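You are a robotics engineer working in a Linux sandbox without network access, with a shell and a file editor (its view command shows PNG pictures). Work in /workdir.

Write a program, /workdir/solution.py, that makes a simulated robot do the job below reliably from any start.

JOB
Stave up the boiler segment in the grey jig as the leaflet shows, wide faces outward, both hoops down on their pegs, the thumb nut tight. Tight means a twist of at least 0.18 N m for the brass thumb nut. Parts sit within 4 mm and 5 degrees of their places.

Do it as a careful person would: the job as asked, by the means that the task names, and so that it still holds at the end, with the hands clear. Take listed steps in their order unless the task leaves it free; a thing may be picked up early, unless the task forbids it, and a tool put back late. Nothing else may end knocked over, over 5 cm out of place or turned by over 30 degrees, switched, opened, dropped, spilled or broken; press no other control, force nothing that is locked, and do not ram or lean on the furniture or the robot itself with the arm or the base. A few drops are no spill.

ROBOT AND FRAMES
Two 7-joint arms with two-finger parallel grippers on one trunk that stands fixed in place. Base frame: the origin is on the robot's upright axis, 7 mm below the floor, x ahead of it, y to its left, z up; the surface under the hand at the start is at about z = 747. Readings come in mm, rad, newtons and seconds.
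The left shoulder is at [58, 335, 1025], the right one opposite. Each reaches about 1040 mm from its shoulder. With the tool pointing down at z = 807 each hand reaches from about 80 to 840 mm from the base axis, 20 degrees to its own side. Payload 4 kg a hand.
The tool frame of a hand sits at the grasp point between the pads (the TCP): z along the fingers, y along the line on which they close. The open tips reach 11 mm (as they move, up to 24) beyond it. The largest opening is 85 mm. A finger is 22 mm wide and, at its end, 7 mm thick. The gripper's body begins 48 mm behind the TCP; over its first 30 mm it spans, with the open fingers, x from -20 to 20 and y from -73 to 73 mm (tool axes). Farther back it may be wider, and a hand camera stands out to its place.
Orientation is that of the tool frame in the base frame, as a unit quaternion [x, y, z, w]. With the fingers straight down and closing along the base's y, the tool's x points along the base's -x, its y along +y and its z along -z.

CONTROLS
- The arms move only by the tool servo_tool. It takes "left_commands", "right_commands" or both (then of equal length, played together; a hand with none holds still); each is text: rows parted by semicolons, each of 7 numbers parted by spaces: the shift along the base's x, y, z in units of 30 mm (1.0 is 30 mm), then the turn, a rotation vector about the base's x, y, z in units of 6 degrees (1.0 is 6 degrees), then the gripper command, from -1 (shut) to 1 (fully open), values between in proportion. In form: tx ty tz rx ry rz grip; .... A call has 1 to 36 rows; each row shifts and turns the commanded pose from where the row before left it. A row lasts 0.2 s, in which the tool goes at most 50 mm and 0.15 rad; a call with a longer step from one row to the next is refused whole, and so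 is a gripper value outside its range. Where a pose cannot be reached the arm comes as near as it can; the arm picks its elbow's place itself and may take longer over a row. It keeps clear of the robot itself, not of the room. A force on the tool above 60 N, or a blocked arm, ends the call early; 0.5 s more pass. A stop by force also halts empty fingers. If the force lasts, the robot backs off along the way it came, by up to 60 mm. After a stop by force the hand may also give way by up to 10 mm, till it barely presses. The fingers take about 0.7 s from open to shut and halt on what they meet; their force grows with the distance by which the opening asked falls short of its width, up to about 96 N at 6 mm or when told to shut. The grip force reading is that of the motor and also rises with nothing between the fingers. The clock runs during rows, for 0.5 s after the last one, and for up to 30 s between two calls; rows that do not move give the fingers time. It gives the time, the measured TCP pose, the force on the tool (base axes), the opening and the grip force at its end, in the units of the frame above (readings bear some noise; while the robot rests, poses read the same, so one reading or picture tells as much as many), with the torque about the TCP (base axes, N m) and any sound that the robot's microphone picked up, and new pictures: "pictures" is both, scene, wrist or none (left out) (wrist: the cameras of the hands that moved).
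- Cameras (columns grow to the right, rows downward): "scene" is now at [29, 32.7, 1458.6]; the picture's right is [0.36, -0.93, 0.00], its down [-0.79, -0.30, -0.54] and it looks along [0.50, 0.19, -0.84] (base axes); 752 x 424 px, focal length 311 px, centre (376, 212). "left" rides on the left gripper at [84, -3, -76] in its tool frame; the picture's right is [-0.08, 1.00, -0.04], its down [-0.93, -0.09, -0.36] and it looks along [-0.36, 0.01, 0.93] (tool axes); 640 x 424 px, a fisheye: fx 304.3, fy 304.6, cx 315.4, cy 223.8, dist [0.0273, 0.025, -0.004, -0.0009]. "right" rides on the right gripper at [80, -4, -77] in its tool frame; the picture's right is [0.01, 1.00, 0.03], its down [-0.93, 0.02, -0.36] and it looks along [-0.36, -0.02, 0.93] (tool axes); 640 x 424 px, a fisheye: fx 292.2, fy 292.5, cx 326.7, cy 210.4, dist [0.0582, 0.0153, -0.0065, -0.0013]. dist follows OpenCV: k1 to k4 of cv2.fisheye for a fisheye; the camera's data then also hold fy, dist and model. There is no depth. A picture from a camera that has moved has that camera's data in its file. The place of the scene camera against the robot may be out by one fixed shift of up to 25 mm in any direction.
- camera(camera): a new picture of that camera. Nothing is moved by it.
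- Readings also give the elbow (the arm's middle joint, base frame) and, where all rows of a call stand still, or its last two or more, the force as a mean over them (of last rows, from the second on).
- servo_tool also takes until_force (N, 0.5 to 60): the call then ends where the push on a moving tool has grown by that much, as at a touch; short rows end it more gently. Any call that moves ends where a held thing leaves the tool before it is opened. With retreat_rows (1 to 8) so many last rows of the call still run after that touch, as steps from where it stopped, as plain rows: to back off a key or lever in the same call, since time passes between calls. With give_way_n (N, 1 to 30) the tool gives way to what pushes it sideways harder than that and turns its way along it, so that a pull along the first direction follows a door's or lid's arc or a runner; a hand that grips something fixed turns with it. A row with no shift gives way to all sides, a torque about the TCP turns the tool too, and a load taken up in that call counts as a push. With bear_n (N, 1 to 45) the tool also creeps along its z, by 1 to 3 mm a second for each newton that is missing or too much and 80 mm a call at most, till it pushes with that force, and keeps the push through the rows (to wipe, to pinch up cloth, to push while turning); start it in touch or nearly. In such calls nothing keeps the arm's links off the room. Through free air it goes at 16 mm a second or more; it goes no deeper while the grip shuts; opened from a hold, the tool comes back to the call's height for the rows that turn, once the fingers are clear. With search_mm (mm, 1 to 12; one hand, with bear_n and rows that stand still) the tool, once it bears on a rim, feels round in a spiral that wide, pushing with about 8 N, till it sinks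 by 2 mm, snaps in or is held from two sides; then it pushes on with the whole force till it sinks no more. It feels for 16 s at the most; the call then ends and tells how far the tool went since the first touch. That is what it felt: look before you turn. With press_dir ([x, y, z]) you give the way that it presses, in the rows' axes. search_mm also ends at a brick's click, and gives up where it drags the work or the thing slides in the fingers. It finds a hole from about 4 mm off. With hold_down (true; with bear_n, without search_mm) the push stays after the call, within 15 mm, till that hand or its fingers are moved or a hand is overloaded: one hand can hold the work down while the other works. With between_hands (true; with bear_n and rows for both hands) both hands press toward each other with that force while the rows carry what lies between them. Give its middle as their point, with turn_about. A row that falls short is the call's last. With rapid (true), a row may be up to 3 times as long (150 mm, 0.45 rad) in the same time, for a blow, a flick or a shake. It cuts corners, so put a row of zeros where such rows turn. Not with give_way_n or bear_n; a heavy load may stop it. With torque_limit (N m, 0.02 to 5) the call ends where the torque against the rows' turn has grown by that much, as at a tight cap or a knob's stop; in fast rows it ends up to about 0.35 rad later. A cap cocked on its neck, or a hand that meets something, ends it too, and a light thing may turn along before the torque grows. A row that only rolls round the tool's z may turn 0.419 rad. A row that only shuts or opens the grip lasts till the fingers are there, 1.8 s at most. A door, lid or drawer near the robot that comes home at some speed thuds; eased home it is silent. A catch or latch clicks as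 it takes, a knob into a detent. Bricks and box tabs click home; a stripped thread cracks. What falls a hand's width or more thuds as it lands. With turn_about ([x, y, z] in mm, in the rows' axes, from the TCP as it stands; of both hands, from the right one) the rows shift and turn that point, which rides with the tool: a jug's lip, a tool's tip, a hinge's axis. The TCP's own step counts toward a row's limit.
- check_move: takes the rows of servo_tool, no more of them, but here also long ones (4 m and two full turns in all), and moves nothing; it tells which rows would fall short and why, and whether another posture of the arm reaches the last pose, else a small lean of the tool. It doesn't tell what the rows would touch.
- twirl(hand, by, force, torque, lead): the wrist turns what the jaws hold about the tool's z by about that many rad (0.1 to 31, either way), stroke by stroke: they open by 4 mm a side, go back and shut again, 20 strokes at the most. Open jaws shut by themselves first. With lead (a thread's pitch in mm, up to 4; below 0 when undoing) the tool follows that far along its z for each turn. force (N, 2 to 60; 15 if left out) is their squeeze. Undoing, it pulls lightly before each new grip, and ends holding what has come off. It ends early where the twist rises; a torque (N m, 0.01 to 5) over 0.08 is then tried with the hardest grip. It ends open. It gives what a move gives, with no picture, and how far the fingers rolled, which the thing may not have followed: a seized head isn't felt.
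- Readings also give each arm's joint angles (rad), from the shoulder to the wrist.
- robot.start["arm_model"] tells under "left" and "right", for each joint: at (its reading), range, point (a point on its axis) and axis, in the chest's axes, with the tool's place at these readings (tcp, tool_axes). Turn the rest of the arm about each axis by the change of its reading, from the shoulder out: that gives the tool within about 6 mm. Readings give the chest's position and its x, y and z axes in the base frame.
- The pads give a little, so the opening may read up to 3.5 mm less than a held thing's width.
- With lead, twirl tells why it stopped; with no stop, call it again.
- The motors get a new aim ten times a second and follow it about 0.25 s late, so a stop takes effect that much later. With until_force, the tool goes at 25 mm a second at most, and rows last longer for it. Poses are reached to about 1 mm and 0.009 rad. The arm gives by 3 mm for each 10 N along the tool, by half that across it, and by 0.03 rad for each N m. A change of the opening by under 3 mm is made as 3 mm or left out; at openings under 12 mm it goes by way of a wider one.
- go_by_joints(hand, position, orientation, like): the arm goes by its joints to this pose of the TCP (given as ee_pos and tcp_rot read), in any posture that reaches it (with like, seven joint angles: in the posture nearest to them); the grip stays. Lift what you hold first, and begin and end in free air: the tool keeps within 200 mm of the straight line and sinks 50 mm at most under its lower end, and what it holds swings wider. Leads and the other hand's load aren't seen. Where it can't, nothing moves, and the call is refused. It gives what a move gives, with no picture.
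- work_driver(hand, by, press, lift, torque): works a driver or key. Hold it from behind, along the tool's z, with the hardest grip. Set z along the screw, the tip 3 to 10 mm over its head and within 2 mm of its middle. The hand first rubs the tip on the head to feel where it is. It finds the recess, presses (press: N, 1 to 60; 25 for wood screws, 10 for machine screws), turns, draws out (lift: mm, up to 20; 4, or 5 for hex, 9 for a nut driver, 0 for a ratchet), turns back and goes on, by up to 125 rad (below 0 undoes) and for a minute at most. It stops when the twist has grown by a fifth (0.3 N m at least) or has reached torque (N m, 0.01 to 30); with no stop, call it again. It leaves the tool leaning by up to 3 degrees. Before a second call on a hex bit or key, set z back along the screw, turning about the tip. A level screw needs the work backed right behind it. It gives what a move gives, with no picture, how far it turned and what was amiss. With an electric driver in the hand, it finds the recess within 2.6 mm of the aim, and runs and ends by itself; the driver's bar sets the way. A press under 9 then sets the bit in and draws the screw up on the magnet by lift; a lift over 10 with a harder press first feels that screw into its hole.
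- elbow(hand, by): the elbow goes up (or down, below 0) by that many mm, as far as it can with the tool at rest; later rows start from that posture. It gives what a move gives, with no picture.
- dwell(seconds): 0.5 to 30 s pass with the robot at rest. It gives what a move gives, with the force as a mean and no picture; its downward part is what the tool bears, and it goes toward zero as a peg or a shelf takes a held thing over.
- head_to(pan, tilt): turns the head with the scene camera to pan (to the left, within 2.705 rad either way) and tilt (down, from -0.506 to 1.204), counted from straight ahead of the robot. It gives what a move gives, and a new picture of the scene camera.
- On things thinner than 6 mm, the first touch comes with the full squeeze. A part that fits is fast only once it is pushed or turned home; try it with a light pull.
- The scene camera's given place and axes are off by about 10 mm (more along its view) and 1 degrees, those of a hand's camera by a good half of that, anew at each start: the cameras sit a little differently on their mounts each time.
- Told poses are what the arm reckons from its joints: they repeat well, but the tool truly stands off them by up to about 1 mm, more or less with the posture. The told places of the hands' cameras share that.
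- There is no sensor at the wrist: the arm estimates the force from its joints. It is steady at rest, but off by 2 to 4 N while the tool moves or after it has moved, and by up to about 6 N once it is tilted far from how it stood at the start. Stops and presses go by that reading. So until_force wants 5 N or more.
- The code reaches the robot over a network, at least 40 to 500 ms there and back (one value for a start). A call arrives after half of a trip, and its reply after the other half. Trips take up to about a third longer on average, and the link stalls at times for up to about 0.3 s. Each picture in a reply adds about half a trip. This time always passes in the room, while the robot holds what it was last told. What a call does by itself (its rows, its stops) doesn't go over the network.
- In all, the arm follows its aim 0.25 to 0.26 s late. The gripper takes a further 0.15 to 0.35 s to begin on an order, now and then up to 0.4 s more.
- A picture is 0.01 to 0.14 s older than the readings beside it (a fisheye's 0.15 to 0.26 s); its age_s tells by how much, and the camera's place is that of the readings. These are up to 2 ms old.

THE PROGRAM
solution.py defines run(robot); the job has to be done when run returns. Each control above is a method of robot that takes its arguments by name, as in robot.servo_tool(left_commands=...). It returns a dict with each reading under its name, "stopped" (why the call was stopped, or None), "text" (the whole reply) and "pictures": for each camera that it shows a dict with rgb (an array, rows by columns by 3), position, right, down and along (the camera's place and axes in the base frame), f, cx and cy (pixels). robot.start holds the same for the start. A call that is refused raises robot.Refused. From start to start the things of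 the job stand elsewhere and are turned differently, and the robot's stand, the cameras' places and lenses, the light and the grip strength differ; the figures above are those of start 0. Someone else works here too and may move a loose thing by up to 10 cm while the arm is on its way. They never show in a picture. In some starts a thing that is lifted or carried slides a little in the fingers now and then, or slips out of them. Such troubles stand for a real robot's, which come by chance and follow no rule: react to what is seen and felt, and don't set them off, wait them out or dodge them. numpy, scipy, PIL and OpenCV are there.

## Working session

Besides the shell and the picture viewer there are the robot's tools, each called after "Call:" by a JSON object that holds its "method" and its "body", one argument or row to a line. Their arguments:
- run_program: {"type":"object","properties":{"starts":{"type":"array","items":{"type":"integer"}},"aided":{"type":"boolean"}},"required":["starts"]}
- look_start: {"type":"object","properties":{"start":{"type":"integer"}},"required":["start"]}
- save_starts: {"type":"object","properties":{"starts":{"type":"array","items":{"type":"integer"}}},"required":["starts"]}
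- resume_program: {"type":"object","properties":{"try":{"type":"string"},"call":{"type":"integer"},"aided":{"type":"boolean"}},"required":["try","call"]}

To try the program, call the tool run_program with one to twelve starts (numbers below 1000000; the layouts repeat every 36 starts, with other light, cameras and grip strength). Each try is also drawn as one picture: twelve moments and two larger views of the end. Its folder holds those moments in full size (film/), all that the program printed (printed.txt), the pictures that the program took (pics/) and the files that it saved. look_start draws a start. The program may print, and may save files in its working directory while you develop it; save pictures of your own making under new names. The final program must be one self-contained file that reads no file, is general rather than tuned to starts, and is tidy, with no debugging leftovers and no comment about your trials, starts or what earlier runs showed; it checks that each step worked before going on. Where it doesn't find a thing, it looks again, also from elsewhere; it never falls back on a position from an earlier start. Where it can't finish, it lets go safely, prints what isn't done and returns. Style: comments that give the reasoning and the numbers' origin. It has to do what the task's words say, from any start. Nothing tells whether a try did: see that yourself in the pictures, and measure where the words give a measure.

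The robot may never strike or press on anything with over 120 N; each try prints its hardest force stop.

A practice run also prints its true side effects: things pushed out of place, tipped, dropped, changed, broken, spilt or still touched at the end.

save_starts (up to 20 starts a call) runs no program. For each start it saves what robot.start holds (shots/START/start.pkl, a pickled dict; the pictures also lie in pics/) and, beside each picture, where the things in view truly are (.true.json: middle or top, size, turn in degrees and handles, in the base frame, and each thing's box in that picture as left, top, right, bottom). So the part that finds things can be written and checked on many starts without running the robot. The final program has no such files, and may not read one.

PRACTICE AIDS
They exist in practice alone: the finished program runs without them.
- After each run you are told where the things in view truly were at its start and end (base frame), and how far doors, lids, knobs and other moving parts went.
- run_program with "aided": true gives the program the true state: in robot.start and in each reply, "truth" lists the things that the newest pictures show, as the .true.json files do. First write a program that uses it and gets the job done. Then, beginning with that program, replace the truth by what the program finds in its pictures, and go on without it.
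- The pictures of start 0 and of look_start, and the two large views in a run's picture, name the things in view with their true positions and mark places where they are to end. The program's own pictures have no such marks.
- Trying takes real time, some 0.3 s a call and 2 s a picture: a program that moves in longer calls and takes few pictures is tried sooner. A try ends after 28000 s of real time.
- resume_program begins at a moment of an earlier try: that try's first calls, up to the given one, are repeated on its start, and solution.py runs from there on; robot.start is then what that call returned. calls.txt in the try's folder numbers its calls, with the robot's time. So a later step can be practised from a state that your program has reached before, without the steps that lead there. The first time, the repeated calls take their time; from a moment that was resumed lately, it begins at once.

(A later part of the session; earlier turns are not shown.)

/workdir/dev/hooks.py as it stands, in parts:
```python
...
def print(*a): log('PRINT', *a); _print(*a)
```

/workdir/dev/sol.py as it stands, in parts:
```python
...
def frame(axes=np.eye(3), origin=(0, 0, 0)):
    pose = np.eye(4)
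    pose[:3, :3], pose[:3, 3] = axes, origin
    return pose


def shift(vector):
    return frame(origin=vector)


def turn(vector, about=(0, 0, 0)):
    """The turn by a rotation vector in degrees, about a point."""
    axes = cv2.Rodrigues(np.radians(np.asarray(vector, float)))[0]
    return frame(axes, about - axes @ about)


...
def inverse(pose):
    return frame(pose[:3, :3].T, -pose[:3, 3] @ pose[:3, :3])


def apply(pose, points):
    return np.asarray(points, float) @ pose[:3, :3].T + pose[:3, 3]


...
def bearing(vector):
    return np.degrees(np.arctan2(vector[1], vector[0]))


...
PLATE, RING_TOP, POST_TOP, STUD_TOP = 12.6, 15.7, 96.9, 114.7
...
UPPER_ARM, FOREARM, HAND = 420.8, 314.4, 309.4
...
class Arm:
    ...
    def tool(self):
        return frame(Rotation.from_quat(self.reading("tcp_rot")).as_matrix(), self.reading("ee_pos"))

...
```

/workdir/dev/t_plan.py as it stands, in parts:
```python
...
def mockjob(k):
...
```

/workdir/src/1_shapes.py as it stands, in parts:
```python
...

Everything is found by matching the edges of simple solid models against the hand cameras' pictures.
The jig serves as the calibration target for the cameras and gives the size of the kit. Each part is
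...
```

View /workdir/runs/030_start56/film.png

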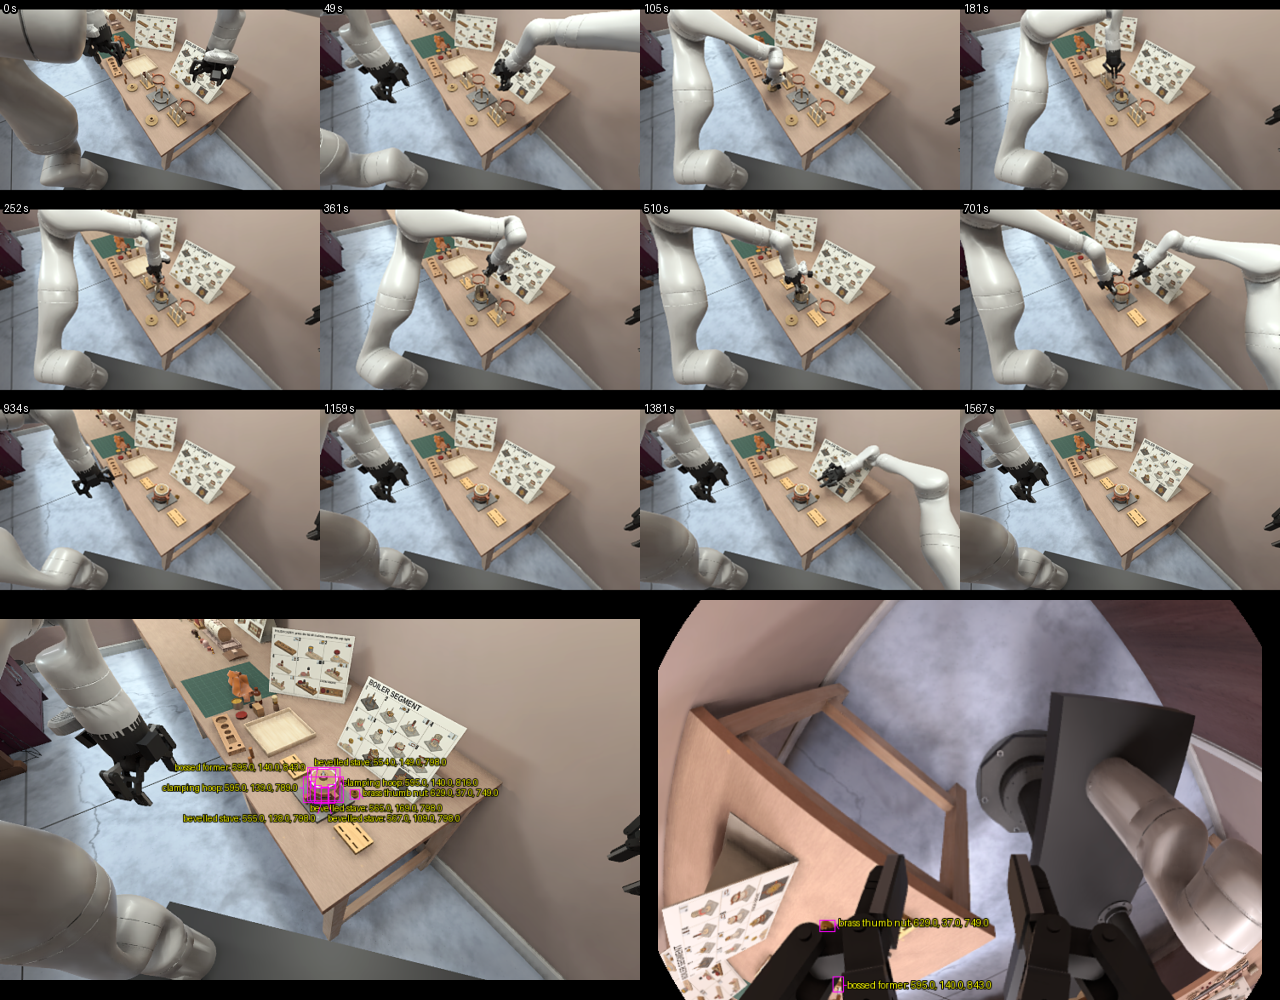

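```bash
cd /workdir && grep -n "thumb" runs/030_start56/log.txt | head -5; awk '/#40[4-9]|#4[1-9][0-9]|#50[0-6]/' runs/030_start56/log.txt | cut -c1-260 | head -130
```

```text
53:  confirm thumb nut 0.88 [0.0, 0.1, -0.1, 0.0, 0.0, 0.0]
54:  confirm thumb nut 0.44 [0.1, 0.3, -0.2, 0.0, 0.0, 0.0]
55:  confirm thumb nut 0.31 [0.0, 0.0, 0.0, 0.0, 0.0, 0.0]
56:  confirm thumb nut 0.43 [-1.3, 0.5, -0.0, 0.0, 0.0, 0.0]
625:PICK thumb nut left 0.64 tilt 30 at [-25. 155.   9.] to [200. 125.   0.]
#404 844.4 l camer aligned_view/view [563.1, 176.3, 915.4] F [0.9, 2.3, 0.7] w 85.1 0.0 j [-0.4, 0.8, -1.2, 2.0, 1.5, 1.0, 0.5]
#405 851.6 l servo pick/travel [722.8, 55.7, 806.6] F [0.8, 1.4, -1.5] w 48.3 0.0 j [-0.2, 1.4, -1.3, 1.1, 1.0, 1.0, 0.6]
#406 851.6 l camer pick/view [722.8, 55.7, 806.6] F [0.8, 1.4, -1.5] w 48.3 0.0 j [-0.2, 1.4, -1.3, 1.1, 1.0, 1.0, 0.6]
#407 853.0 l servo attempt/pick [723.2, 55.4, 796.4] F [0.5, 1.6, -0.1] w 48.3 0.0 j [-0.2, 1.4, -1.3, 1.1, 1.0, 1.0, 0.6]
#408 854.9 l servo attempt/pick [722.8, 56.5, 766.0] F [1.2, 1.3, 0.5] w 48.3 0.2 j [-0.2, 1.4, -1.3, 1.1, 1.0, 0.9, 0.6]
#409 857.1 l servo pick/grip [723.2, 56.9, 766.8] F [1.8, 2.1, -0.8] w 32.4 94.5 j [-0.2, 1.4, -1.3, 1.1, 1.0, 0.9, 0.6]
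#410 858.5 l servo attempt/pick [723.5, 56.8, 786.3] F [0.8, 2.5, -2.1] w 32.4 94.1 j [-0.2, 1.4, -1.3, 1.1, 1.0, 1.0, 0.6]
#411 861.2 l servo set_down/travel [615.4, -33.8, 798.3] F [1.0, -0.2, -1.3] w 0.0 67.0 j [-0.1, 1.4, -1.4, 1.1, 1.0, 1.2, 0.9] stopped in row 10 (left hand): the held thing left the tool; the commanded pose is now the measured one
#412 862.7 l servo check_load/grip [614.9, -34.1, 798.2] F [0.6, 0.1, -1.2] w 38.9 0.5 j [-0.1, 1.4, -1.4, 1.1, 1.0, 1.2, 0.9]
#413 865.4 l servo add/rise_clear [615.0, -34.0, 896.6] F [1.2, 1.7, -1.8] w 38.9 0.2 j [-0.0, 1.3, -1.4, 1.0, 0.9, 1.3, 0.9]
#414 867.5 l servo look_at/travel [627.4, 31.9, 916.6] F [0.9, 1.5, -1.2] w 38.9 0.1 j [-0.1, 1.2, -1.4, 1.0, 1.0, 1.4, 1.1]
#415 869.4 l servo look_at/grip [627.3, 32.0, 916.4] F [0.8, 0.7, -0.9] w 85.1 0.0 j [-0.1, 1.2, -1.4, 1.0, 1.0, 1.4, 1.2]
#416 869.4 l camer aligned_view/view [627.3, 32.0, 916.4] F [0.8, 0.7, -0.9] w 85.1 0.0 j [-0.1, 1.2, -1.4, 1.0, 1.0, 1.4, 1.2]
#417 873.2 l servo look_at/travel [541.8, -38.6, 915.0] F [2.4, 1.4, 1.7] w 85.1 0.1 j [0.2, 1.0, -1.2, 1.6, 1.5, 1.4, 1.4]
#418 873.2 l camer aligned_view/view [541.8, -38.6, 915.0] F [2.4, 1.4, 1.7] w 85.1 0.1 j [0.2, 1.0, -1.2, 1.6, 1.5, 1.4, 1.4]
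#419 878.5 l servo look_at/travel [535.4, -84.1, 906.5] F [0.6, 1.3, -0.2] w 85.1 0.1 j [0.6, 1.1, -1.0, 0.9, 1.3, 1.7, -0.3]
#420 878.5 l camer aligned_view/view [535.4, -84.1, 906.5] F [0.6, 1.3, -0.2] w 85.1 0.1 j [0.6, 1.1, -1.0, 0.9, 1.3, 1.7, -0.3]
#421 881.7 l servo look_at/travel [649.0, 7.6, 915.7] F [2.3, 1.6, 0.6] w 85.1 0.0 j [0.0, 1.1, -1.2, 1.1, 1.1, 1.3, -0.5]
#422 881.7 l camer aligned_view/view [649.0, 7.6, 915.7] F [2.3, 1.6, 0.6] w 85.1 0.0 j [0.0, 1.1, -1.2, 1.1, 1.1, 1.3, -0.5]
#423 884.1 l servo look_at/travel [546.8, 51.9, 928.3] F [1.7, 1.2, 0.3] w 85.1 0.0 j [0.0, 1.0, -1.2, 1.2, 0.9, 1.5, -0.6]
#424 884.1 l camer aligned_view/view [546.8, 51.9, 928.3] F [1.7, 1.2, 0.3] w 85.1 0.0 j [0.0, 1.0, -1.2, 1.2, 0.9, 1.5, -0.6]
#425 886.9 l servo look_at/travel [522.0, -61.1, 915.6] F [1.5, 1.3, -0.3] w 85.1 0.1 j [0.1, 1.0, -1.3, 1.4, 1.1, 1.2, -0.4]
#426 886.9 l camer aligned_view/view [522.0, -61.1, 915.6] F [1.5, 1.3, -0.3] w 85.1 0.1 j [0.1, 1.0, -1.3, 1.4, 1.1, 1.2, -0.4]
#427 901.3 l servo look_at/travel [566.1, 58.2, 876.9] F [0.1, 1.9, 0.4] w 85.1 0.0 j [-0.0, 1.0, -1.1, 1.5, 1.2, 1.2, -0.8]
#428 901.3 l camer aligned_view/view [566.1, 58.2, 876.9] F [0.1, 1.9, 0.4] w 85.1 0.0 j [-0.0, 1.0, -1.1, 1.5, 1.2, 1.2, -0.8]
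#429 905.9 l servo look_at/travel [606.3, 53.7, 876.4] F [1.6, 1.1, -0.6] w 85.1 0.0 j [-0.3, 1.1, -1.2, 1.3, 0.6, 1.0, -1.8]
#430 905.9 l camer aligned_view/view [606.3, 53.7, 876.4] F [1.6, 1.1, -0.6] w 85.1 0.0 j [-0.3, 1.1, -1.2, 1.3, 0.6, 1.0, -1.8]
#431 912.6 l servo look_at/travel [590.6, 42.8, 877.1] F [0.5, 2.0, 0.7] w 85.1 0.0 j [0.3, 1.1, -1.0, 1.3, 1.4, 1.6, 0.2]
#432 912.6 l camer aligned_view/view [590.6, 42.8, 877.1] F [0.5, 2.0, 0.7] w 85.1 0.0 j [0.3, 1.1, -1.0, 1.3, 1.4, 1.6, 0.2]
#433 918.2 l servo look_at/travel [611.4, 13.1, 876.8] F [0.0, 2.4, 0.3] w 85.1 0.1 j [0.1, 1.1, -1.2, 1.6, 1.6, 1.3, 2.0]
#434 918.2 l camer aligned_view/view [611.4, 13.1, 876.8] F [0.0, 2.4, 0.3] w 85.1 0.1 j [0.1, 1.1, -1.2, 1.6, 1.6, 1.3, 2.0]
#435 934.0 l servo travel/park [352.4, 356.4, 1038.1] F [0.4, 0.6, 0.2] w 85.1 0.0 j [-1.7, 0.3, -1.8, 1.9, 0.3, 1.2, -1.0]
#436 936.5 l servo travel/park [308.0, 415.7, 1065.5] F [1.5, 1.1, -1.1] w 85.1 0.0 j [-2.1, 0.3, -2.0, 1.9, 0.2, 1.4, -1.5]
#437 941.5 r servo pick/travel [630.8, 31.8, 805.0] F [-2.2, 0.8, 2.8] w 48.1 0.2 j [0.2, 1.3, -0.4, 0.6, -0.1, 1.4, -1.3]
#438 941.5 r camer pick/view [630.8, 31.8, 805.0] F [-2.2, 0.8, 2.8] w 48.1 0.2 j [0.2, 1.3, -0.4, 0.6, -0.1, 1.4, -1.3]
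#439 942.9 r servo attempt/pick [631.4, 33.6, 795.7] F [-1.1, 0.7, 0.7] w 48.1 0.0 j [0.2, 1.3, -0.4, 0.6, -0.1, 1.4, -1.3]
#440 945.0 r servo attempt/pick [632.5, 33.2, 769.2] F [0.4, 2.2, 5.5] w 48.1 1.3 j [0.2, 1.3, -0.4, 0.6, -0.1, 1.3, -1.3]
#441 945.9 r servo pick/grip [632.5, 33.3, 769.2] F [0.4, 1.6, 5.6] w 48.1 1.4 j [0.2, 1.3, -0.4, 0.6, -0.1, 1.3, -1.3]
#442 947.0 r servo attempt/pick [631.2, 32.1, 805.4] F [-1.2, 0.9, 0.2] w 48.1 0.3 j [0.2, 1.3, -0.4, 0.6, -0.1, 1.4, -1.3]
#443 949.6 r servo add/rise_clear [631.0, 32.2, 894.2] F [-0.5, 3.2, -0.3] w 48.1 0.0 j [0.2, 1.2, -0.4, 0.5, -0.1, 1.6, -1.4]
#444 953.0 r servo look_at/travel [555.4, 38.4, 915.9] F [-1.0, -0.2, -0.5] w 48.1 0.0 j [0.6, 0.7, -0.3, 1.3, 0.5, 1.0, -1.0]
#445 954.6 r servo look_at/grip [555.5, 38.4, 915.8] F [-1.1, -0.4, -0.6] w 84.9 0.1 j [0.6, 0.7, -0.3, 1.3, 0.5, 1.0, -1.0]
#446 954.6 r camer aligned_view/view [555.5, 38.4, 915.8] F [-1.1, -0.4, -0.6] w 84.9 0.1 j [0.6, 0.7, -0.3, 1.3, 0.5, 1.0, -1.0]
#447 958.2 r servo look_at/travel [547.5, 83.5, 906.1] F [-1.2, 0.3, -0.4] w 84.9 0.1 j [0.8, 1.0, -0.4, 0.9, 0.8, 1.5, -0.2]
#448 958.2 r camer aligned_view/view [547.5, 83.5, 906.1] F [-1.2, 0.3, -0.4] w 84.9 0.1 j [0.8, 1.0, -0.4, 0.9, 0.8, 1.5, -0.2]
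#449 962.8 r servo look_at/travel [607.0, 2.0, 923.9] F [-0.2, 1.7, 1.3] w 84.9 0.1 j [0.2, 0.8, -0.4, 1.1, 0.1, 1.1, -1.1]
#450 962.8 r camer aligned_view/view [607.0, 2.0, 923.9] F [-0.2, 1.7, 1.3] w 84.9 0.1 j [0.2, 0.8, -0.4, 1.1, 0.1, 1.1, -1.1]
#451 965.7 r servo look_at/travel [644.7, 38.6, 915.2] F [-0.2, 1.0, -1.5] w 84.9 0.0 j [0.5, 0.9, -0.3, 1.0, 0.5, 1.1, -0.8]
#452 965.7 r camer aligned_view/view [644.7, 38.6, 915.2] F [-0.2, 1.0, -1.5] w 84.9 0.0 j [0.5, 0.9, -0.3, 1.0, 0.5, 1.1, -0.8]
#453 968.5 r servo look_at/travel [527.1, 69.6, 914.9] F [-1.9, 1.9, 1.4] w 84.9 0.0 j [0.4, 0.7, -0.5, 1.4, 0.4, 0.9, -0.5]
#454 968.5 r camer aligned_view/view [527.1, 69.6, 914.9] F [-1.9, 1.9, 1.4] w 84.9 0.0 j [0.4, 0.7, -0.5, 1.4, 0.4, 0.9, -0.5]
#455 970.9 r servo look_at/travel [513.4, -52.7, 915.8] F [-0.6, 2.8, 0.2] w 84.9 0.0 j [0.3, 0.6, -0.5, 1.6, 0.6, 0.9, -0.5]
#456 970.9 r camer aligned_view/view [513.4, -52.7, 915.8] F [-0.6, 2.8, 0.2] w 84.9 0.0 j [0.3, 0.6, -0.5, 1.6, 0.6, 0.9, -0.5]
#457 985.0 r servo look_at/travel [565.9, 14.6, 876.8] F [-2.1, 1.3, 0.9] w 84.9 0.0 j [0.4, 0.8, -0.4, 1.4, 0.6, 0.9, -0.5]
#458 985.0 r camer aligned_view/view [565.9, 14.6, 876.8] F [-2.1, 1.3, 0.9] w 84.9 0.0 j [0.4, 0.8, -0.4, 1.4, 0.6, 0.9, -0.5]
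#459 989.0 r servo look_at/travel [591.1, 5.7, 876.6] F [0.8, 0.9, -0.4] w 84.9 0.0 j [0.0, 0.9, -0.6, 1.4, -0.0, 0.8, -0.9]
#460 989.0 r camer aligned_view/view [591.1, 5.7, 876.6] F [0.8, 0.9, -0.4] w 84.9 0.0 j [0.0, 0.9, -0.6, 1.4, -0.0, 0.8, -0.9]
#461 995.5 r servo look_at/travel [597.1, -2.9, 877.3] F [-1.8, 1.7, -0.3] w 84.9 0.0 j [0.4, 0.8, -0.6, 1.6, 1.2, 0.8, 0.5]
#462 995.5 r camer aligned_view/view [597.1, -2.9, 877.3] F [-1.8, 1.7, -0.3] w 84.9 0.0 j [0.4, 0.8, -0.6, 1.6, 1.2, 0.8, 0.5]
#463 1003.4 r servo travel/park [310.0, -414.6, 1065.2] F [-2.0, 1.2, -0.3] w 84.9 0.0 j [-0.5, -0.1, -0.1, 1.9, -0.0, 1.4, -1.2]
#464 1007.8 l servo look_at/travel [605.6, 53.7, 877.4] F [0.7, 1.8, -1.6] w 85.1 0.0 j [-2.6, -0.9, -2.4, 1.4, -1.1, 1.3, -0.6]
#465 1007.8 l camer aligned_view/view [605.6, 53.7, 877.4] F [0.7, 1.8, -1.6] w 85.1 0.0 j [-2.6, -0.9, -2.4, 1.4, -1.1, 1.3, -0.6]
#466 1020.2 l servo travel/park [307.7, 415.8, 1064.9] F [0.8, 0.3, -0.2] w 85.1 0.1 j [-1.7, -0.2, -1.1, 1.9, -0.2, 1.4, -0.9]
#467 1025.2 r servo pick/travel [632.9, 32.9, 806.5] F [-1.5, 2.8, 1.7] w 48.1 0.0 j [0.2, 1.2, -0.5, 0.7, -0.1, 1.3, -1.4]
#468 1025.2 r camer pick/view [632.9, 32.9, 806.5] F [-1.5, 2.8, 1.7] w 48.1 0.0 j [0.2, 1.2, -0.5, 0.7, -0.1, 1.3, -1.4]
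#469 1026.5 r servo attempt/pick [632.0, 32.6, 795.6] F [-2.1, 2.4, 2.3] w 48.1 0.0 j [0.2, 1.3, -0.5, 0.7, -0.1, 1.3, -1.4]
#470 1028.4 r servo attempt/pick [632.5, 32.4, 769.5] F [0.5, 2.2, 6.7] w 48.1 0.8 j [0.2, 1.3, -0.5, 0.7, -0.1, 1.3, -1.4]
#471 1029.4 r servo pick/grip [632.5, 32.4, 769.5] F [0.6, 2.2, 6.9] w 48.1 1.1 j [0.2, 1.3, -0.5, 0.7, -0.1, 1.3, -1.4]
#472 1030.7 r servo attempt/pick [631.0, 31.4, 805.4] F [-1.0, 1.7, -1.2] w 48.1 0.1 j [0.2, 1.2, -0.5, 0.7, -0.1, 1.3, -1.4]
#473 1033.2 r servo add/rise_clear [630.8, 32.0, 896.2] F [0.5, 1.9, 0.5] w 48.1 0.2 j [0.2, 1.1, -0.5, 0.6, -0.1, 1.5, -1.5]
#474 1036.1 r servo look_at/travel [559.3, 50.1, 915.8] F [-0.4, -0.3, 2.0] w 48.1 0.1 j [0.6, 0.7, -0.3, 1.3, 0.4, 1.0, -1.5]
#475 1037.4 r servo look_at/grip [559.3, 50.1, 915.7] F [-0.4, -0.2, 2.0] w 84.9 0.2 j [0.6, 0.7, -0.3, 1.3, 0.4, 1.0, -1.5]
#476 1037.4 r camer aligned_view/view [559.3, 50.1, 915.7] F [-0.4, -0.2, 2.0] w 84.9 0.2 j [0.6, 0.7, -0.3, 1.3, 0.4, 1.0, -1.5]
#477 1041.0 r servo look_at/travel [541.3, 90.4, 899.8] F [-1.0, 1.9, -0.9] w 84.9 0.0 j [0.8, 1.0, -0.3, 0.9, 0.8, 1.5, -0.7]
#478 1041.0 r camer aligned_view/view [541.3, 90.4, 899.8] F [-1.0, 1.9, -0.9] w 84.9 0.0 j [0.8, 1.0, -0.3, 0.9, 0.8, 1.5, -0.7]
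#479 1044.9 r servo look_at/travel [607.1, 0.5, 925.0] F [0.0, 2.4, 0.7] w 84.9 0.0 j [0.2, 0.9, -0.5, 1.1, 0.1, 1.2, -1.1]
#480 1044.9 r camer aligned_view/view [607.1, 0.5, 925.0] F [0.0, 2.4, 0.7] w 84.9 0.0 j [0.2, 0.9, -0.5, 1.1, 0.1, 1.2, -1.1]
#481 1047.7 r servo look_at/travel [645.5, 37.3, 915.3] F [-2.6, 0.0, 0.7] w 84.9 0.0 j [0.5, 0.9, -0.4, 1.0, 0.5, 1.1, -0.9]
#482 1047.7 r camer aligned_view/view [645.5, 37.3, 915.3] F [-2.6, 0.0, 0.7] w 84.9 0.0 j [0.5, 0.9, -0.4, 1.0, 0.5, 1.1, -0.9]
#483 1050.5 r servo look_at/travel [528.2, 68.6, 914.8] F [-1.2, 1.2, -0.3] w 84.9 0.0 j [0.4, 0.7, -0.6, 1.4, 0.5, 0.9, -0.5]
#484 1050.5 r camer aligned_view/view [528.2, 68.6, 914.8] F [-1.2, 1.2, -0.3] w 84.9 0.0 j [0.4, 0.7, -0.6, 1.4, 0.5, 0.9, -0.5]
#485 1052.9 r servo look_at/travel [513.5, -53.4, 915.8] F [-2.4, -0.3, 0.0] w 84.9 0.0 j [0.3, 0.6, -0.5, 1.6, 0.6, 0.9, -0.6]
#486 1052.9 r camer aligned_view/view [513.5, -53.4, 915.8] F [-2.4, -0.3, 0.0] w 84.9 0.0 j [0.3, 0.6, -0.5, 1.6, 0.6, 0.9, -0.6]
#487 1064.9 r servo look_at/travel [566.0, 13.9, 876.5] F [-2.4, 1.0, -0.2] w 84.9 0.1 j [0.4, 0.8, -0.5, 1.4, 0.6, 0.9, -0.6]
#488 1064.9 r camer aligned_view/view [566.0, 13.9, 876.5] F [-2.4, 1.0, -0.2] w 84.9 0.1 j [0.4, 0.8, -0.5, 1.4, 0.6, 0.9, -0.6]
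#489 1068.9 r servo look_at/travel [591.0, 5.5, 877.0] F [-1.6, 1.4, 0.1] w 84.9 0.2 j [-0.0, 0.9, -0.7, 1.4, 0.0, 0.8, -0.9]
#490 1068.9 r camer aligned_view/view [591.0, 5.5, 877.0] F [-1.6, 1.4, 0.1] w 84.9 0.2 j [-0.0, 0.9, -0.7, 1.4, 0.0, 0.8, -0.9]
#491 1075.4 r servo look_at/travel [597.1, -1.0, 876.8] F [-3.9, 1.6, 1.2] w 84.9 0.1 j [0.3, 0.8, -0.6, 1.6, 1.2, 0.8, 0.5]
#492 1075.4 r camer aligned_view/view [597.1, -1.0, 876.8] F [-3.9, 1.6, 1.2] w 84.9 0.1 j [0.3, 0.8, -0.6, 1.6, 1.2, 0.8, 0.5]
#493 1083.3 r servo travel/park [310.4, -415.4, 1065.9] F [-2.1, 1.0, 1.6] w 84.9 0.0 j [-0.5, -0.1, -0.2, 1.9, -0.0, 1.4, -1.2]
#494 1087.6 l servo look_at/travel [606.9, 53.8, 877.3] F [-0.5, 2.3, 0.1] w 85.1 0.1 j [-2.6, -0.9, -2.4, 1.4, -1.2, 1.3, -0.6]
#495 1087.6 l camer aligned_view/view [606.9, 53.8, 877.3] F [-0.5, 2.3, 0.1] w 85.1 0.1 j [-2.6, -0.9, -2.4, 1.4, -1.2, 1.3, -0.6]
#496 1100.0 l servo travel/park [309.2, 415.4, 1064.2] F [1.3, 1.8, -0.9] w 85.1 0.1 j [-1.8, -0.3, -1.1, 1.9, -0.2, 1.4, -0.8]
#497 1106.8 r servo pick/travel [628.9, 16.6, 875.6] F [0.8, 3.4, -0.8] w 48.1 0.0 j [-0.1, 1.4, -1.1, 0.7, 0.1, 1.4, 1.6] the right forearm leant on something, up to 34 N stops so far: 1 stopped in row 30 (right hand): the arm was blocked; the commanded pose 
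#498 1108.1 r servo travel/rise_clear [629.2, 16.0, 893.9] F [1.6, 2.2, 1.1] w 48.1 0.0 j [-0.1, 1.4, -1.1, 0.7, 0.1, 1.4, 1.6] stops so far: 1
#499 1117.1 r go_by travel/unwind [308.5, -414.9, 1065.1] F [-0.2, 0.8, -1.9] w 48.1 0.0 j [-0.3, -0.1, 0.0, 1.9, 0.0, 1.4, -1.2] stops so far: 1
#500 1124.0 r servo pick/travel [637.3, 20.7, 878.4] F [-0.4, 3.4, 0.5] w 48.1 0.0 j [-0.1, 1.4, -0.9, 0.7, -0.2, 1.4, 1.7] the right forearm leant on something, up to 20 N stops so far: 2 stopped in row 31 (right hand): the arm was blocked (forearm on somethi
#501 1125.3 r servo travel/rise_clear [637.8, 20.1, 891.3] F [-1.2, 2.6, 2.0] w 48.1 0.0 j [-0.1, 1.4, -0.9, 0.7, -0.2, 1.4, 1.7] stops so far: 2
#502 1134.8 r go_by travel/unwind [308.7, -414.5, 1065.0] F [-1.7, 0.5, 2.4] w 48.1 0.1 j [-0.3, -0.1, 0.0, 1.9, 0.0, 1.3, -1.2] stops so far: 2
#503 1148.5 r servo pick/travel [629.8, 14.5, 876.7] F [-0.2, 2.7, 0.4] w 48.1 0.0 j [-0.1, 1.4, -0.9, 0.7, -0.2, 1.4, 1.7] the right forearm leant on something, up to 16 N stops so far: 3 stopped in row 30 (right hand): the arm was blocked; the commanded pose
#504 1149.8 r servo travel/rise_clear [629.9, 14.0, 893.7] F [-2.3, 2.6, 0.4] w 48.1 0.1 j [-0.1, 1.3, -0.9, 0.7, -0.2, 1.4, 1.7] stops so far: 3
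#505 1159.2 r go_by travel/unwind [309.0, -415.2, 1065.0] F [-1.8, 2.1, -0.5] w 48.1 0.1 j [-0.3, -0.1, 0.0, 1.9, 0.0, 1.3, -1.2] stops so far: 3
#506 1166.0 r servo pick/travel [632.1, 20.8, 876.1] F [0.9, 0.7, -0.2] w 48.1 0.1 j [-0.1, 1.4, -0.9, 0.7, -0.2, 1.4, 1.7] the right forearm leant on something, up to 19 N stops so far: 4 stopped in row 31 (right hand): the arm was blocked; the commanded pose
```

View /workdir/runs/030_start56/film/10_1381s.png

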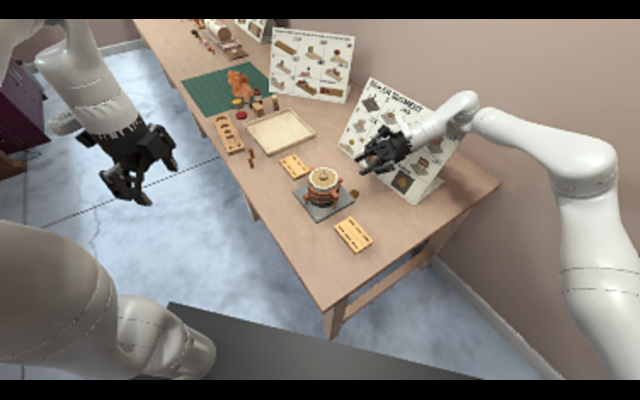

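```bash
cd /workdir && sed -n 300,330p src/1_shapes.py; ls shots | tr '\n' ' '; ls shots/20 shots/20/pics; python3 -c "
import json
d=json.load(open('shots/20/pics/000_scene.true.json'))
for t in (d if isinstance(d,list) else d.get('things',d)): print(t)
" | cut -c1-250 | grep -v stave; grep -l "leant on" runs/*/log.txt
```

```text
        points = self.local(points)
        return self.size * np.min([solid.distance(points) for solid in self.shape.solids], axis=0)


# Half the width of a finger pad.
PAD = 11.0


def fingertip(opening):
    """How far the tips reach beyond the TCP: they swing on links of 57.5 mm, from 11 mm when open."""
    return np.sqrt(57.5 ** 2 - (opening / 2 - 5.5) ** 2) - 34.0


def finger_balls(opening):
    """Both fingers as rows of centre and radius in the tool frame: pads of 22 x 7 mm, then the links."""
    tip, half = fingertip(opening), opening / 2
    balls = [(x, half + 3.5, tip - back, 3.6) for x in (-8, -4, 0, 4, 8) for back in (3, 8, 14, 20, 26, 32)]
    balls += [(x, half + out, tip - back, radius) for x in (-6, 6) for out, back, radius
              in ((7, 24, 5), (8, 33, 6), (9, 44, 8), (18, 47, 8), (26, 52, 8))]
    balls += [(x, (half + 26) * (1 - part) + 60 * part, (tip - 52) * (1 - part) - 72 * part, 10)
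              for x in (-8, 8) for part in (0.3, 0.65, 1)]
    balls += [(x, (half + 9) * (1 - part) + 14 * part, (tip - 44) * (1 - part) - 77 * part, 8)
              for x in (-12, 12) for part in (0.2, 0.45, 0.7)]
    return np.vstack([balls, np.array(balls) * (1, -1, 1, 1)])


# Behind the fingers: the palm, the wrist, the camera on its bracket, and the plug opposite to it.
BODY_BALLS = np.array([(0, 0, -95, 40), (0, 0, -135, 46), (0, 0, -185, 50), (0, 0, -245, 50), (0, 0, -309, 60),
                       (86, 0, -86, 24), (62, 0, -112, 22), (50, 0, -160, 36), (-55, 0, -110, 22)], float)


0 1 10 11 12 13 14 15 16 17 18 19 2 20 21 22 23 24 25 26 27 28 29 3 30 31 32 33 34 35 4 5 6 7 8 9 shots/20:
pics
start.pkl

shots/20/pics:
000_left.json
000_left.png
000_left.true.json
000_right.json
000_right.png
000_right.true.json
000_scene.json
000_scene.png
000_scene.true.json
{'name': 'bossed former', 'centre': [647.0, 371.0, 752.0], 'size': [78.0, 78.0, 25.0], 'yaw': -114.0, 'tilt': 0, 'foot_top_z': [740.0, 765.0], 'box': [272, 170, 299, 192]}
{'name': 'bossed former', 'centre': [414.0, 163.0, 752.0], 'size': [78.0, 78.0, 25.0], 'yaw': 26.0, 'tilt': 0, 'foot_top_z': [740.0, 765.0], 'box': [325, 240, 356, 269]}
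{'name': 'long spacer sleeve', 'centre': [776.0, 314.0, 766.0], 'size': [25.0, 25.0, 52.0], 'yaw': 60.0, 'tilt': 0, 'foot_top_z': [740.0, 792.0], 'box': [307, 138, 317, 154]}
{'name': 'clamping hoop', 'centre': [776.0, 205.0, 747.0], 'size': [150.0, 103.0, 13.0], 'yaw': -129.0, 'tilt': 0, 'foot_top_z': [740.0, 753.0], 'box': [330, 140, 365, 168]}
runs/030_start56/log.txt
```

```bash
cd /workdir/dev && cat hooks.py | head -80; ls
```

```text
# ---- development hooks ----
import time as _time, traceback as _tb, pickle as _pk, sys as _sys
np.set_printoptions(suppress=True, precision=2, linewidth=220)
def log(*a):
    with open('log.txt', 'a') as f: f.write(' '.join(map(str, a)) + '\n')
_KNOWN = ('time_s', 'left_', 'right_', 'chest', 'head pan', 'left joints allow', 'right joints allow')
_call0 = Link.call; _N = [0]; _META = {}
def _call(self, control, **k):
    _N[0] += 1
    r = _call0(self, control, **k)
    side = k.get('hand') or k.get('camera') or ('left' if 'left_commands' in k else 'right')
    ex = [l.replace('the force on the tool changed by as much as was asked', 'touch').split('; the commanded pose now lies')[0] for l in r['text'].split('\n') if l and not l.startswith(_KNOWN)]
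    names = [f.name for f in _tb.extract_stack()[:-1] if f.name not in ('follow', 'go', 'nudge', 'call', 'wrapped', 'move')][-2:]
    q = self.reply
    if side in ('left', 'right'):
        _META[_N[0]] = {key: q[key] for key in q if key.startswith(side)}
        log('#%d' % _N[0], q['time_s'], side[0], control[:5], '/'.join(names), q[side + '_ee_pos'], 'F', q[side + '_contact_force'], 'w', q[side + '_gripper_width'], q[side + '_finger_force'], 'j', np.round(q[side + '_joint angles'], 1).tolist(), *([] if control == 'camera' else ex))
    return r
Link.call = _call
_run0 = run
def run(robot):
    t = _time.process_time()
    try: _run0(robot)
    except Exception: log(_tb.format_exc()); print(_tb.format_exc()[-300:])
    _pk.dump(_META, open('meta.pkl', 'wb')); log('cpu', _time.process_time() - t)
def _rel(a, b):
    d = inverse(a) @ b
    return np.r_[d[:3, 3], turn_between(np.eye(4), d)].round(1).tolist()
def _wrap(cls, name, after=None, before=None):
    f = getattr(cls, name)
    def wrapped(*a, **k):
        pre = before(*a, **k) if before else None
        r = f(*a, **k)
        if after: after(pre, r, *a, **k)
        return r
    setattr(cls, name, wrapped)
_J = []
def _state(s):
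    _STATES[_N[0]] = dict(things=[(t.shape.name, t.pose.copy(), t.size, t in s.fitted) for t in s.things], mounts=[a.mount.pose.copy() for a in s.arms], loads=[(a.load.shape.name, a.held.copy()) if a.load else None for a in s.arms], aims=[(a.aim.copy(), a.opening) for a in s.arms])
    _pk.dump(_STATES, open('states.pkl', 'wb'))
_STATES = {}
_wrap(Eyes, 'survey', lambda p, r, s: (_state(s), log('SURVEY size', round(s.size, 3), s.jig.origin, [(t.shape.name[:4], round(float(t.support), 2), *apply(inverse(s.top), t.origin)[:2].round().tolist()) for t in s.things if t.shape is not STAVE])))
_wrap(Eyes, 'confirm', lambda p, r, s, t, *v: log('  confirm', t.shape.name, round(t.support, 2), _rel(p, t.pose)), lambda s, t, *v: (_state(s), t.pose.copy())[1])
_wrap(Hands, 'measure_load', lambda p, r, s, a: log('  inhand', a.load.shape.name, round(s.jig.support, 2), round(a.load.support, 2), _rel(p, a.held), '|', _true(s, a.load)), lambda s, a: (_state(s), a.held.copy())[1])
_wrap(Hands, 'pick', None, lambda s, t, p: log('PICK', t.shape.name, p.arm.side, round(p.cost, 2), 'tilt', round(angle(-Z, (t.pose @ p.grip.pose)[:3, 2])), 'at', apply(inverse(s.top), t.middle).round(), 'to', apply(inverse(s.top), p.goal[:3, 3]).round()))
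_wrap(Arm, 'carry', lambda p, r, a, pose, *x, **k: log('     off', _rel(pose, a.carried)))
_wrap(Eyes, 'search_for', lambda p, r, s, t, pl, g: log('FOUND', round(t.support, 2), apply(inverse(s.top), t.middle).round(1), 'axes z', t.pose[2, :3].round(2)), lambda s, t, pl, g: (_state(s), log('LOST', t.shape.name, apply(inverse(s.top), pl).round())))
_wrap(Job, 'plan_pressing', lambda p, r, s, *a: (_state(s), _J.append(r), log('PRESS', [(a.side, round(angle(-Z, t[:3, 2])), apply(inverse(s.top), apply(t, -HAND * Z)).round().tolist()) for a, t in r.items()])))
_wrap(Hands, 'together', lambda p, r, s, v, **k: k and log('PRESS short', [(a.tool - t)[:3, 3].round(1).tolist() for a, t in _J[-1].items()], [a.reading('contact_force').tolist() for a in _J[-1]]))
def _true(s, t):
    T = s.link.reply.get('truth') or []
    T = [x for x in (T['things'] if isinstance(T, dict) else T) if t.shape.name.split()[-1] in x['name'] and norm(t.middle - x['centre']) < 25]
    if not T: return ''
    x = min(T, key=lambda x: norm(t.middle - x['centre']))
    return 'true %s tilt %s/%.0f' % (tuple((x['centre'] - t.middle).round(1).tolist()), x['tilt'], angle(t.axis, Z))
_wrap(Eyes, 'inspect', lambda p, r, s, g: log('INSPECT', g.shape.name, round(g.support, 2), '>', round(r.support, 2), apply(inverse(s.top), r.middle).round(1), 'z', r.pose[2, :3].round(2), _true(s, r)), lambda s, g: _state(s))
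_wrap(Hands, 'shove', None, lambda s, t: (_state(s), log('DRAG', t.shape.name)))
_wrap(Hands, 'lay_aside', None, lambda s, a: (_state(s), log('ASIDE')))
_wrap(Job, 'check_ring', lambda p, r, s: log('RING', [round(float(t.support), 2) for t in s.ring]), lambda s: _state(s))
_wrap(Job, 'straighten', None, lambda s, t, seat: log('STRAIGHTEN', round(bearing(apply(inverse(s.top), seat[:3, 3]))) % 360, apply(inverse(seat), t.world(Z * STAVE.height)).round(1)))
_print = print
def print(*a): log('PRINT', *a); _print(*a)
build.py
cal3.npy
cal3b.npy
calib_sift.py
cases.py
ed.py
ef.py
exp.py
exp2.py
exp3.py
hooks.py
inh.py
ins.py
lib.py
lint.py
m_all.py
m_jig.py
mock.py
mont.py
mv.py
off.py
ortho.py
picks.py
replay.py
show.py
slide.py
sm
sm.py
sol.py
t_cal.py
t_dim.py
t_fall.py
t_fallplan.py
t_inh.py
t_jig.py
t_parts.py
t_plan.py
t_ref.py
tops.py
```

```bash
cd /workdir/dev && cat > /tmp/t.py <<'E'
from sol import *
import pickle
np.set_printoptions(suppress=True, precision=1, linewidth=200)
M=pickle.load(open('../runs/030_start56/meta.pkl','rb')); S=pickle.load(open('../runs/030_start56/states.pkl','rb'))
st=S[max(S)]
jig=[t for t in st['things'] if t[0]=='jig'][0]
top=shift(jig[1][:3,3]-Z*PLATE*jig[2])@turn(Z*bearing(jig[1][:3,0]))
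print(top, jig[2])
for n in (437,440,470,497,500,503,506,509,515):
    m=M[n]; tool=frame(Rotation.from_quat(m['right_tcp_rot']).as_matrix(), m['right_ee_pos'])
    print(n,'tcp',apply(inverse(top),tool[:3,3]),'wrist',apply(inverse(top),apply(tool,-HAND*Z)),'elbow',apply(inverse(top),np.array(m['right_elbow'])), m['right_joint angles'])
print('shoulder', apply(inverse(top), np.array([58,-335,1025.])))
E
python3 - < /tmp/t.py; cat t_plan.py mock.py | head -70; grep -h "leant" ../runs/030_start56/log.txt | cut -c100-420 | head -6
```

```text
[[ -0.7   0.7   0.  594.8]
 [ -0.7  -0.7   0.  139.4]
 [  0.    0.    1.  739.6]
 [  0.    0.    0.    1. ]] 1.0181676579410404
437 tcp [ 53.5 100.   65.4] wrist [ 92.6 257.4 328.9] elbow [379.8 163.7 413.3] [0.22, 1.269, -0.424, 0.635, -0.138, 1.382, -1.34]
440 tcp [ 51.3 100.3  29.6] wrist [ 89.5 258.2 292.9] elbow [375.6 168.  389.5] [0.216, 1.326, -0.447, 0.628, -0.11, 1.342, -1.326]
470 tcp [ 51.9 100.9  29.9] wrist [ 98.1 250.4 296.8] elbow [383.4 172.6 403.3] [0.195, 1.293, -0.487, 0.714, -0.059, 1.26, -1.408]
497 tcp [ 65.8 109.1 136. ] wrist [167.5 351.8 298.7] elbow [468.5 273.7 349.3] [-0.12, 1.431, -1.133, 0.738, 0.11, 1.365, 1.578]
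500 tcp [ 57.1 112.4 138.8] wrist [162.4 355.6 298.4] elbow [450.8 254.3 373.5] [-0.061, 1.372, -0.86, 0.689, -0.176, 1.393, 1.742]
503 tcp [ 66.7 111.2 137.1] wrist [170.7 353.8 298.5] elbow [458.7 259.2 380.6] [-0.084, 1.354, -0.859, 0.747, -0.176, 1.367, 1.707]
506 tcp [ 60.6 108.5 136.5] wrist [163.3 351.4 298.3] elbow [453.1 255.  376.4] [-0.066, 1.365, -0.864, 0.716, -0.168, 1.379, 1.723]
509 tcp [ 66.4 108.9 136.6] wrist [169.8 351.5 298.3] elbow [458.9 259.  379.5] [-0.084, 1.356, -0.869, 0.752, -0.166, 1.361, 1.693]
515 tcp [ 46.9 117.  140.3] wrist [158.7 358.2 298.6] elbow [447.3 253.9 367.4] [-0.052, 1.386, -0.88, 0.654, -0.164, 1.389, 1.785]
shoulder [713.5 -64.2 285.4]
from off import *
import sol,os
from lib import truth
def layout(k):
    f=f'/tmp/lay{k}.pkl'
    if os.path.exists(f): return pickle.load(open(f,'rb'))
    b=Bench(Mock(k)); t=truth(k); st=[x for x in t if 'stave' in x['name']]; c=np.mean([x['centre'] for x in st],0); s=st[0]['size'][2]/87; T=c[2]-47.4*s
    b.jig=Thing(JIG,shift((c[0],c[1],T+12.6*s))@turn(Z*st[0]['yaw'])@shift(Y*9.7),s); b.things=[b.jig]; vs=[]
    for a in b.arms:
        j=b.lock_on(a.first_view)
        if j: v=a.first_view; v.drift.pose=inverse(v.told)@b.jig.pose@inverse(j.pose)@v.told; vs.append(v)
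    out=[('jig',b.jig.pose)]+[('rack',b.top@shift((x,-9.7,0))) for x in (178,-178)]
    for x in t:
        for n in ('former','sleeve','stave','stick'):
            if n in x['name']: out.append((n,shift((*x['centre'][:2],T+3.9*s*(n=='stave')))@turn(Z*x['yaw'])))
    sp=EdgeSpace(vs,b.top,(440,310),3)
    h=[shift((*x['centre'][:2],T))@turn(Z*x['yaw']) for x in t if 'hoop' in x['name']]
    for g in sp.search(Thing(HOOP,np.eye(4),s),[turn(Z*a) for a in range(0,180,10)],6):
        if len(h)<2 and all(norm(g.origin-p[:3,3])>50 for p in h+[o[1] for o in out if o[0]!='stave']): h.append(g.pose)
    out+=[('hoop',p) for p in h]
    out+=[('nut',g.pose) for g in sp.search(Thing(NUT,np.eye(4),s),[np.eye(4)],12) if all(norm(g.origin-o[1][:3,3])>30 for o in out) and abs(apply(inverse(b.top),g.origin)[1])<200 and apply(inverse(b.top),g.origin)[0]>-340][:1]
    pickle.dump((s,out),open(f,'wb')); return s,out
SH=dict(jig=JIG,rack=RACK,former=FORMER,sleeve=SLEEVE,stave=STAVE,stick=STICK,hoop=HOOP,nut=NUT)
def mockjob(k):
    m=Mock(k); m.twirl=lambda **k:dict(m.r,stopped='torque asked'); j=Job(m); s,out=layout(k); j.things=[Thing(SH[n],p,s) for n,p in out]; j.jig=j.things[0]; j.txt=[]
    j.confirm=lambda *a:True; j.check_ring=lambda:0; j.look_over=lambda t:0; j.measure_load=lambda a:None
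    for a in j.arms: a.view=lambda:None; a.check_load=lambda:None
    p0=j.pick; s0=m.servo_tool; m.w={}
    def pick(t,p):
        j.txt.append('%s%s%d%s'%(t.shape.name[:2],p.arm.side[0].upper(),round(angle(-Z,(t.pose@p.grip.pose)[:3,2])),'*'*int(norm(p.goal[:2,3]-j.jig.origin[:2])>60))+('(%.0f)'%p.cost if p.cost>4 else '')); m.w[p.arm.side]=p.grip.width; p0(t,p)
    def servo(**k):
        s0(**k)
        for h in m.w: m.r[h+'_gripper_width']=max(m.r[h+'_gripper_width'],m.w[h])
        return dict(m.r)
    def lower(arm,goal,*a,**k): arm.carry(goal,5); return 0
    j.pick=pick; m.servo_tool=servo; j.lower=lower
    return m,j
if __name__=='__main__':
  for k in eval(sys.argv[1]):
    m,j=mockjob(k); t0=time.time()
    try:
        for f in (j.add_lower_former,j.add_sleeve,j.add_staves,j.add_upper_former,lambda:j.add_hoop(SHORT_PEG,90),lambda:j.add_hoop(TALL_PEG,0),j.add_nut): f()
    except Failed as e: j.txt.append(str(e))
    print(k,' '.join(j.txt).replace('st',''),m.rows,round(time.time()-t0),flush=True)
from sol import *
import pickle
np.set_printoptions(suppress=True,precision=2,linewidth=200)
class Mock:
    class Refused(Exception): pass
    def __init__(s,k):
        s.start=pickle.load(open(f'/workdir/shots/{k}/start.pkl','rb')); s.r=dict(s.start); s.rows=0; s.trace=[]
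    def servo_tool(s,**k):
        for h in ('left','right'):
            if h+'_commands' in k:
                for row in k[h+'_commands'].split(';'):
                    v=np.array(row.split(),float); assert abs(v[6])<=1 and norm(v[:3])*30<=50 and np.radians(norm(v[3:6])*6)<=.15
                    s.r[h+'_ee_pos']=np.array(s.r[h+'_ee_pos'])+v[:3]*30
                    s.r[h+'_tcp_rot']=(Rotation.from_rotvec(v[3:6]*6,degrees=True)*Rotation.from_quat(s.r[h+'_tcp_rot'])).as_quat()
                    s.r[h+'_gripper_width']=(v[6]+1)*42.5; s.rows+=1
                    s.trace.append((h,frame(Rotation.from_quat(s.r[h+'_tcp_rot']).as_matrix(),s.r[h+'_ee_pos'])))
        return dict(s.r)
    def go_by_joints(s,hand,position,orientation,like):
        s.r[hand+'_ee_pos']=position; s.r[hand+'_tcp_rot']=orientation; return dict(s.r)
    def camera(s,camera): return dict(s.r)
if __name__=='__main__':
    for k in range(0,36,1):
        m=Mock(k)
        try: run(m)
        except Failed as e: print(k,e)
        print(k,m.rows,end='; ')
.1, 0.7, 0.1, 1.4, 1.6] the right forearm leant on something, up to 34 N stops so far: 1 stopped in row 30 (right hand): the arm was blocked; the commanded pose is now the measured one
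.9, 0.7, -0.2, 1.4, 1.7] the right forearm leant on something, up to 20 N stops so far: 2 stopped in row 31 (right hand): the arm was blocked (forearm on something outside); the commanded pose is now the measured one
.9, 0.7, -0.2, 1.4, 1.7] the right forearm leant on something, up to 16 N stops so far: 3 stopped in row 30 (right hand): the arm was blocked; the commanded pose is now the measured one
.9, 0.7, -0.2, 1.4, 1.7] the right forearm leant on something, up to 19 N stops so far: 4 stopped in row 31 (right hand): the arm was blocked; the commanded pose is now the measured one
0.9, 0.8, -0.2, 1.4, 1.7] the right forearm leant on something, up to 32 N stops so far: 5 stopped in row 30 (right hand): the arm was blocked (forearm on something outside); the commanded pose is now the measured one
.9, 0.7, -0.2, 1.4, 1.7] the right forearm leant on something, up to 16 N stops so far: 6 stopped in row 31 (right hand): the arm was blocked (forearm on something outside); the commanded pose is now the measured one
```

```bash
cd /workdir/dev && cat > /tmp/t.py <<'E'
from t_plan import *
import cv2
ims=[]
for k in (20,0,5,9,14,27):
    m,j=mockjob(k); p=m.start['pictures']['scene']
    R=np.array([p['right'],p['down'],p['along']]); c=np.array(p['position'])
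    def pr(P):
        q=(apply(j.top,np.array(P,float))-c)@R.T; return np.c_[p['cx']+p['f']*q[:,0]/q[:,2],p['cy']+p['f']*q[:,1]/q[:,2]]
    ctr=pr([(0,200,100)])[0]
    A=np.array([[2.5,0,320-2.5*ctr[0]],[0,2.5,240-2.5*ctr[1]]])
    im=cv2.warpAffine(p['rgb'][:,:,::-1].copy(),A,(640,480),flags=cv2.INTER_CUBIC)
    def dr(P,col):
        u=pr(P)@A[:,:2].T+A[:,2]; cv2.polylines(im,[u.round().astype(np.int32)],False,col,1,cv2.LINE_AA)
    for y in (200,250,400,450): dr([(-200,y,0),(200,y,0)],(0,0,255))
    for x in (-200,-100,0,100,200): dr([(x,180,0),(x,250,0)],(0,0,255))
    dr([(-170,220,0),(-170,310,250),(170,310,250),(170,220,0)],(255,0,0))
    cv2.putText(im,str(k),(5,20),0,.7,(0,255,0),2)
    ims.append(im)
cv2.imwrite('/tmp/o.png',np.vstack([np.hstack(ims[:3]),np.hstack(ims[3:])]))
E
python3 - < /tmp/t.py
```

```text
(no output)
```

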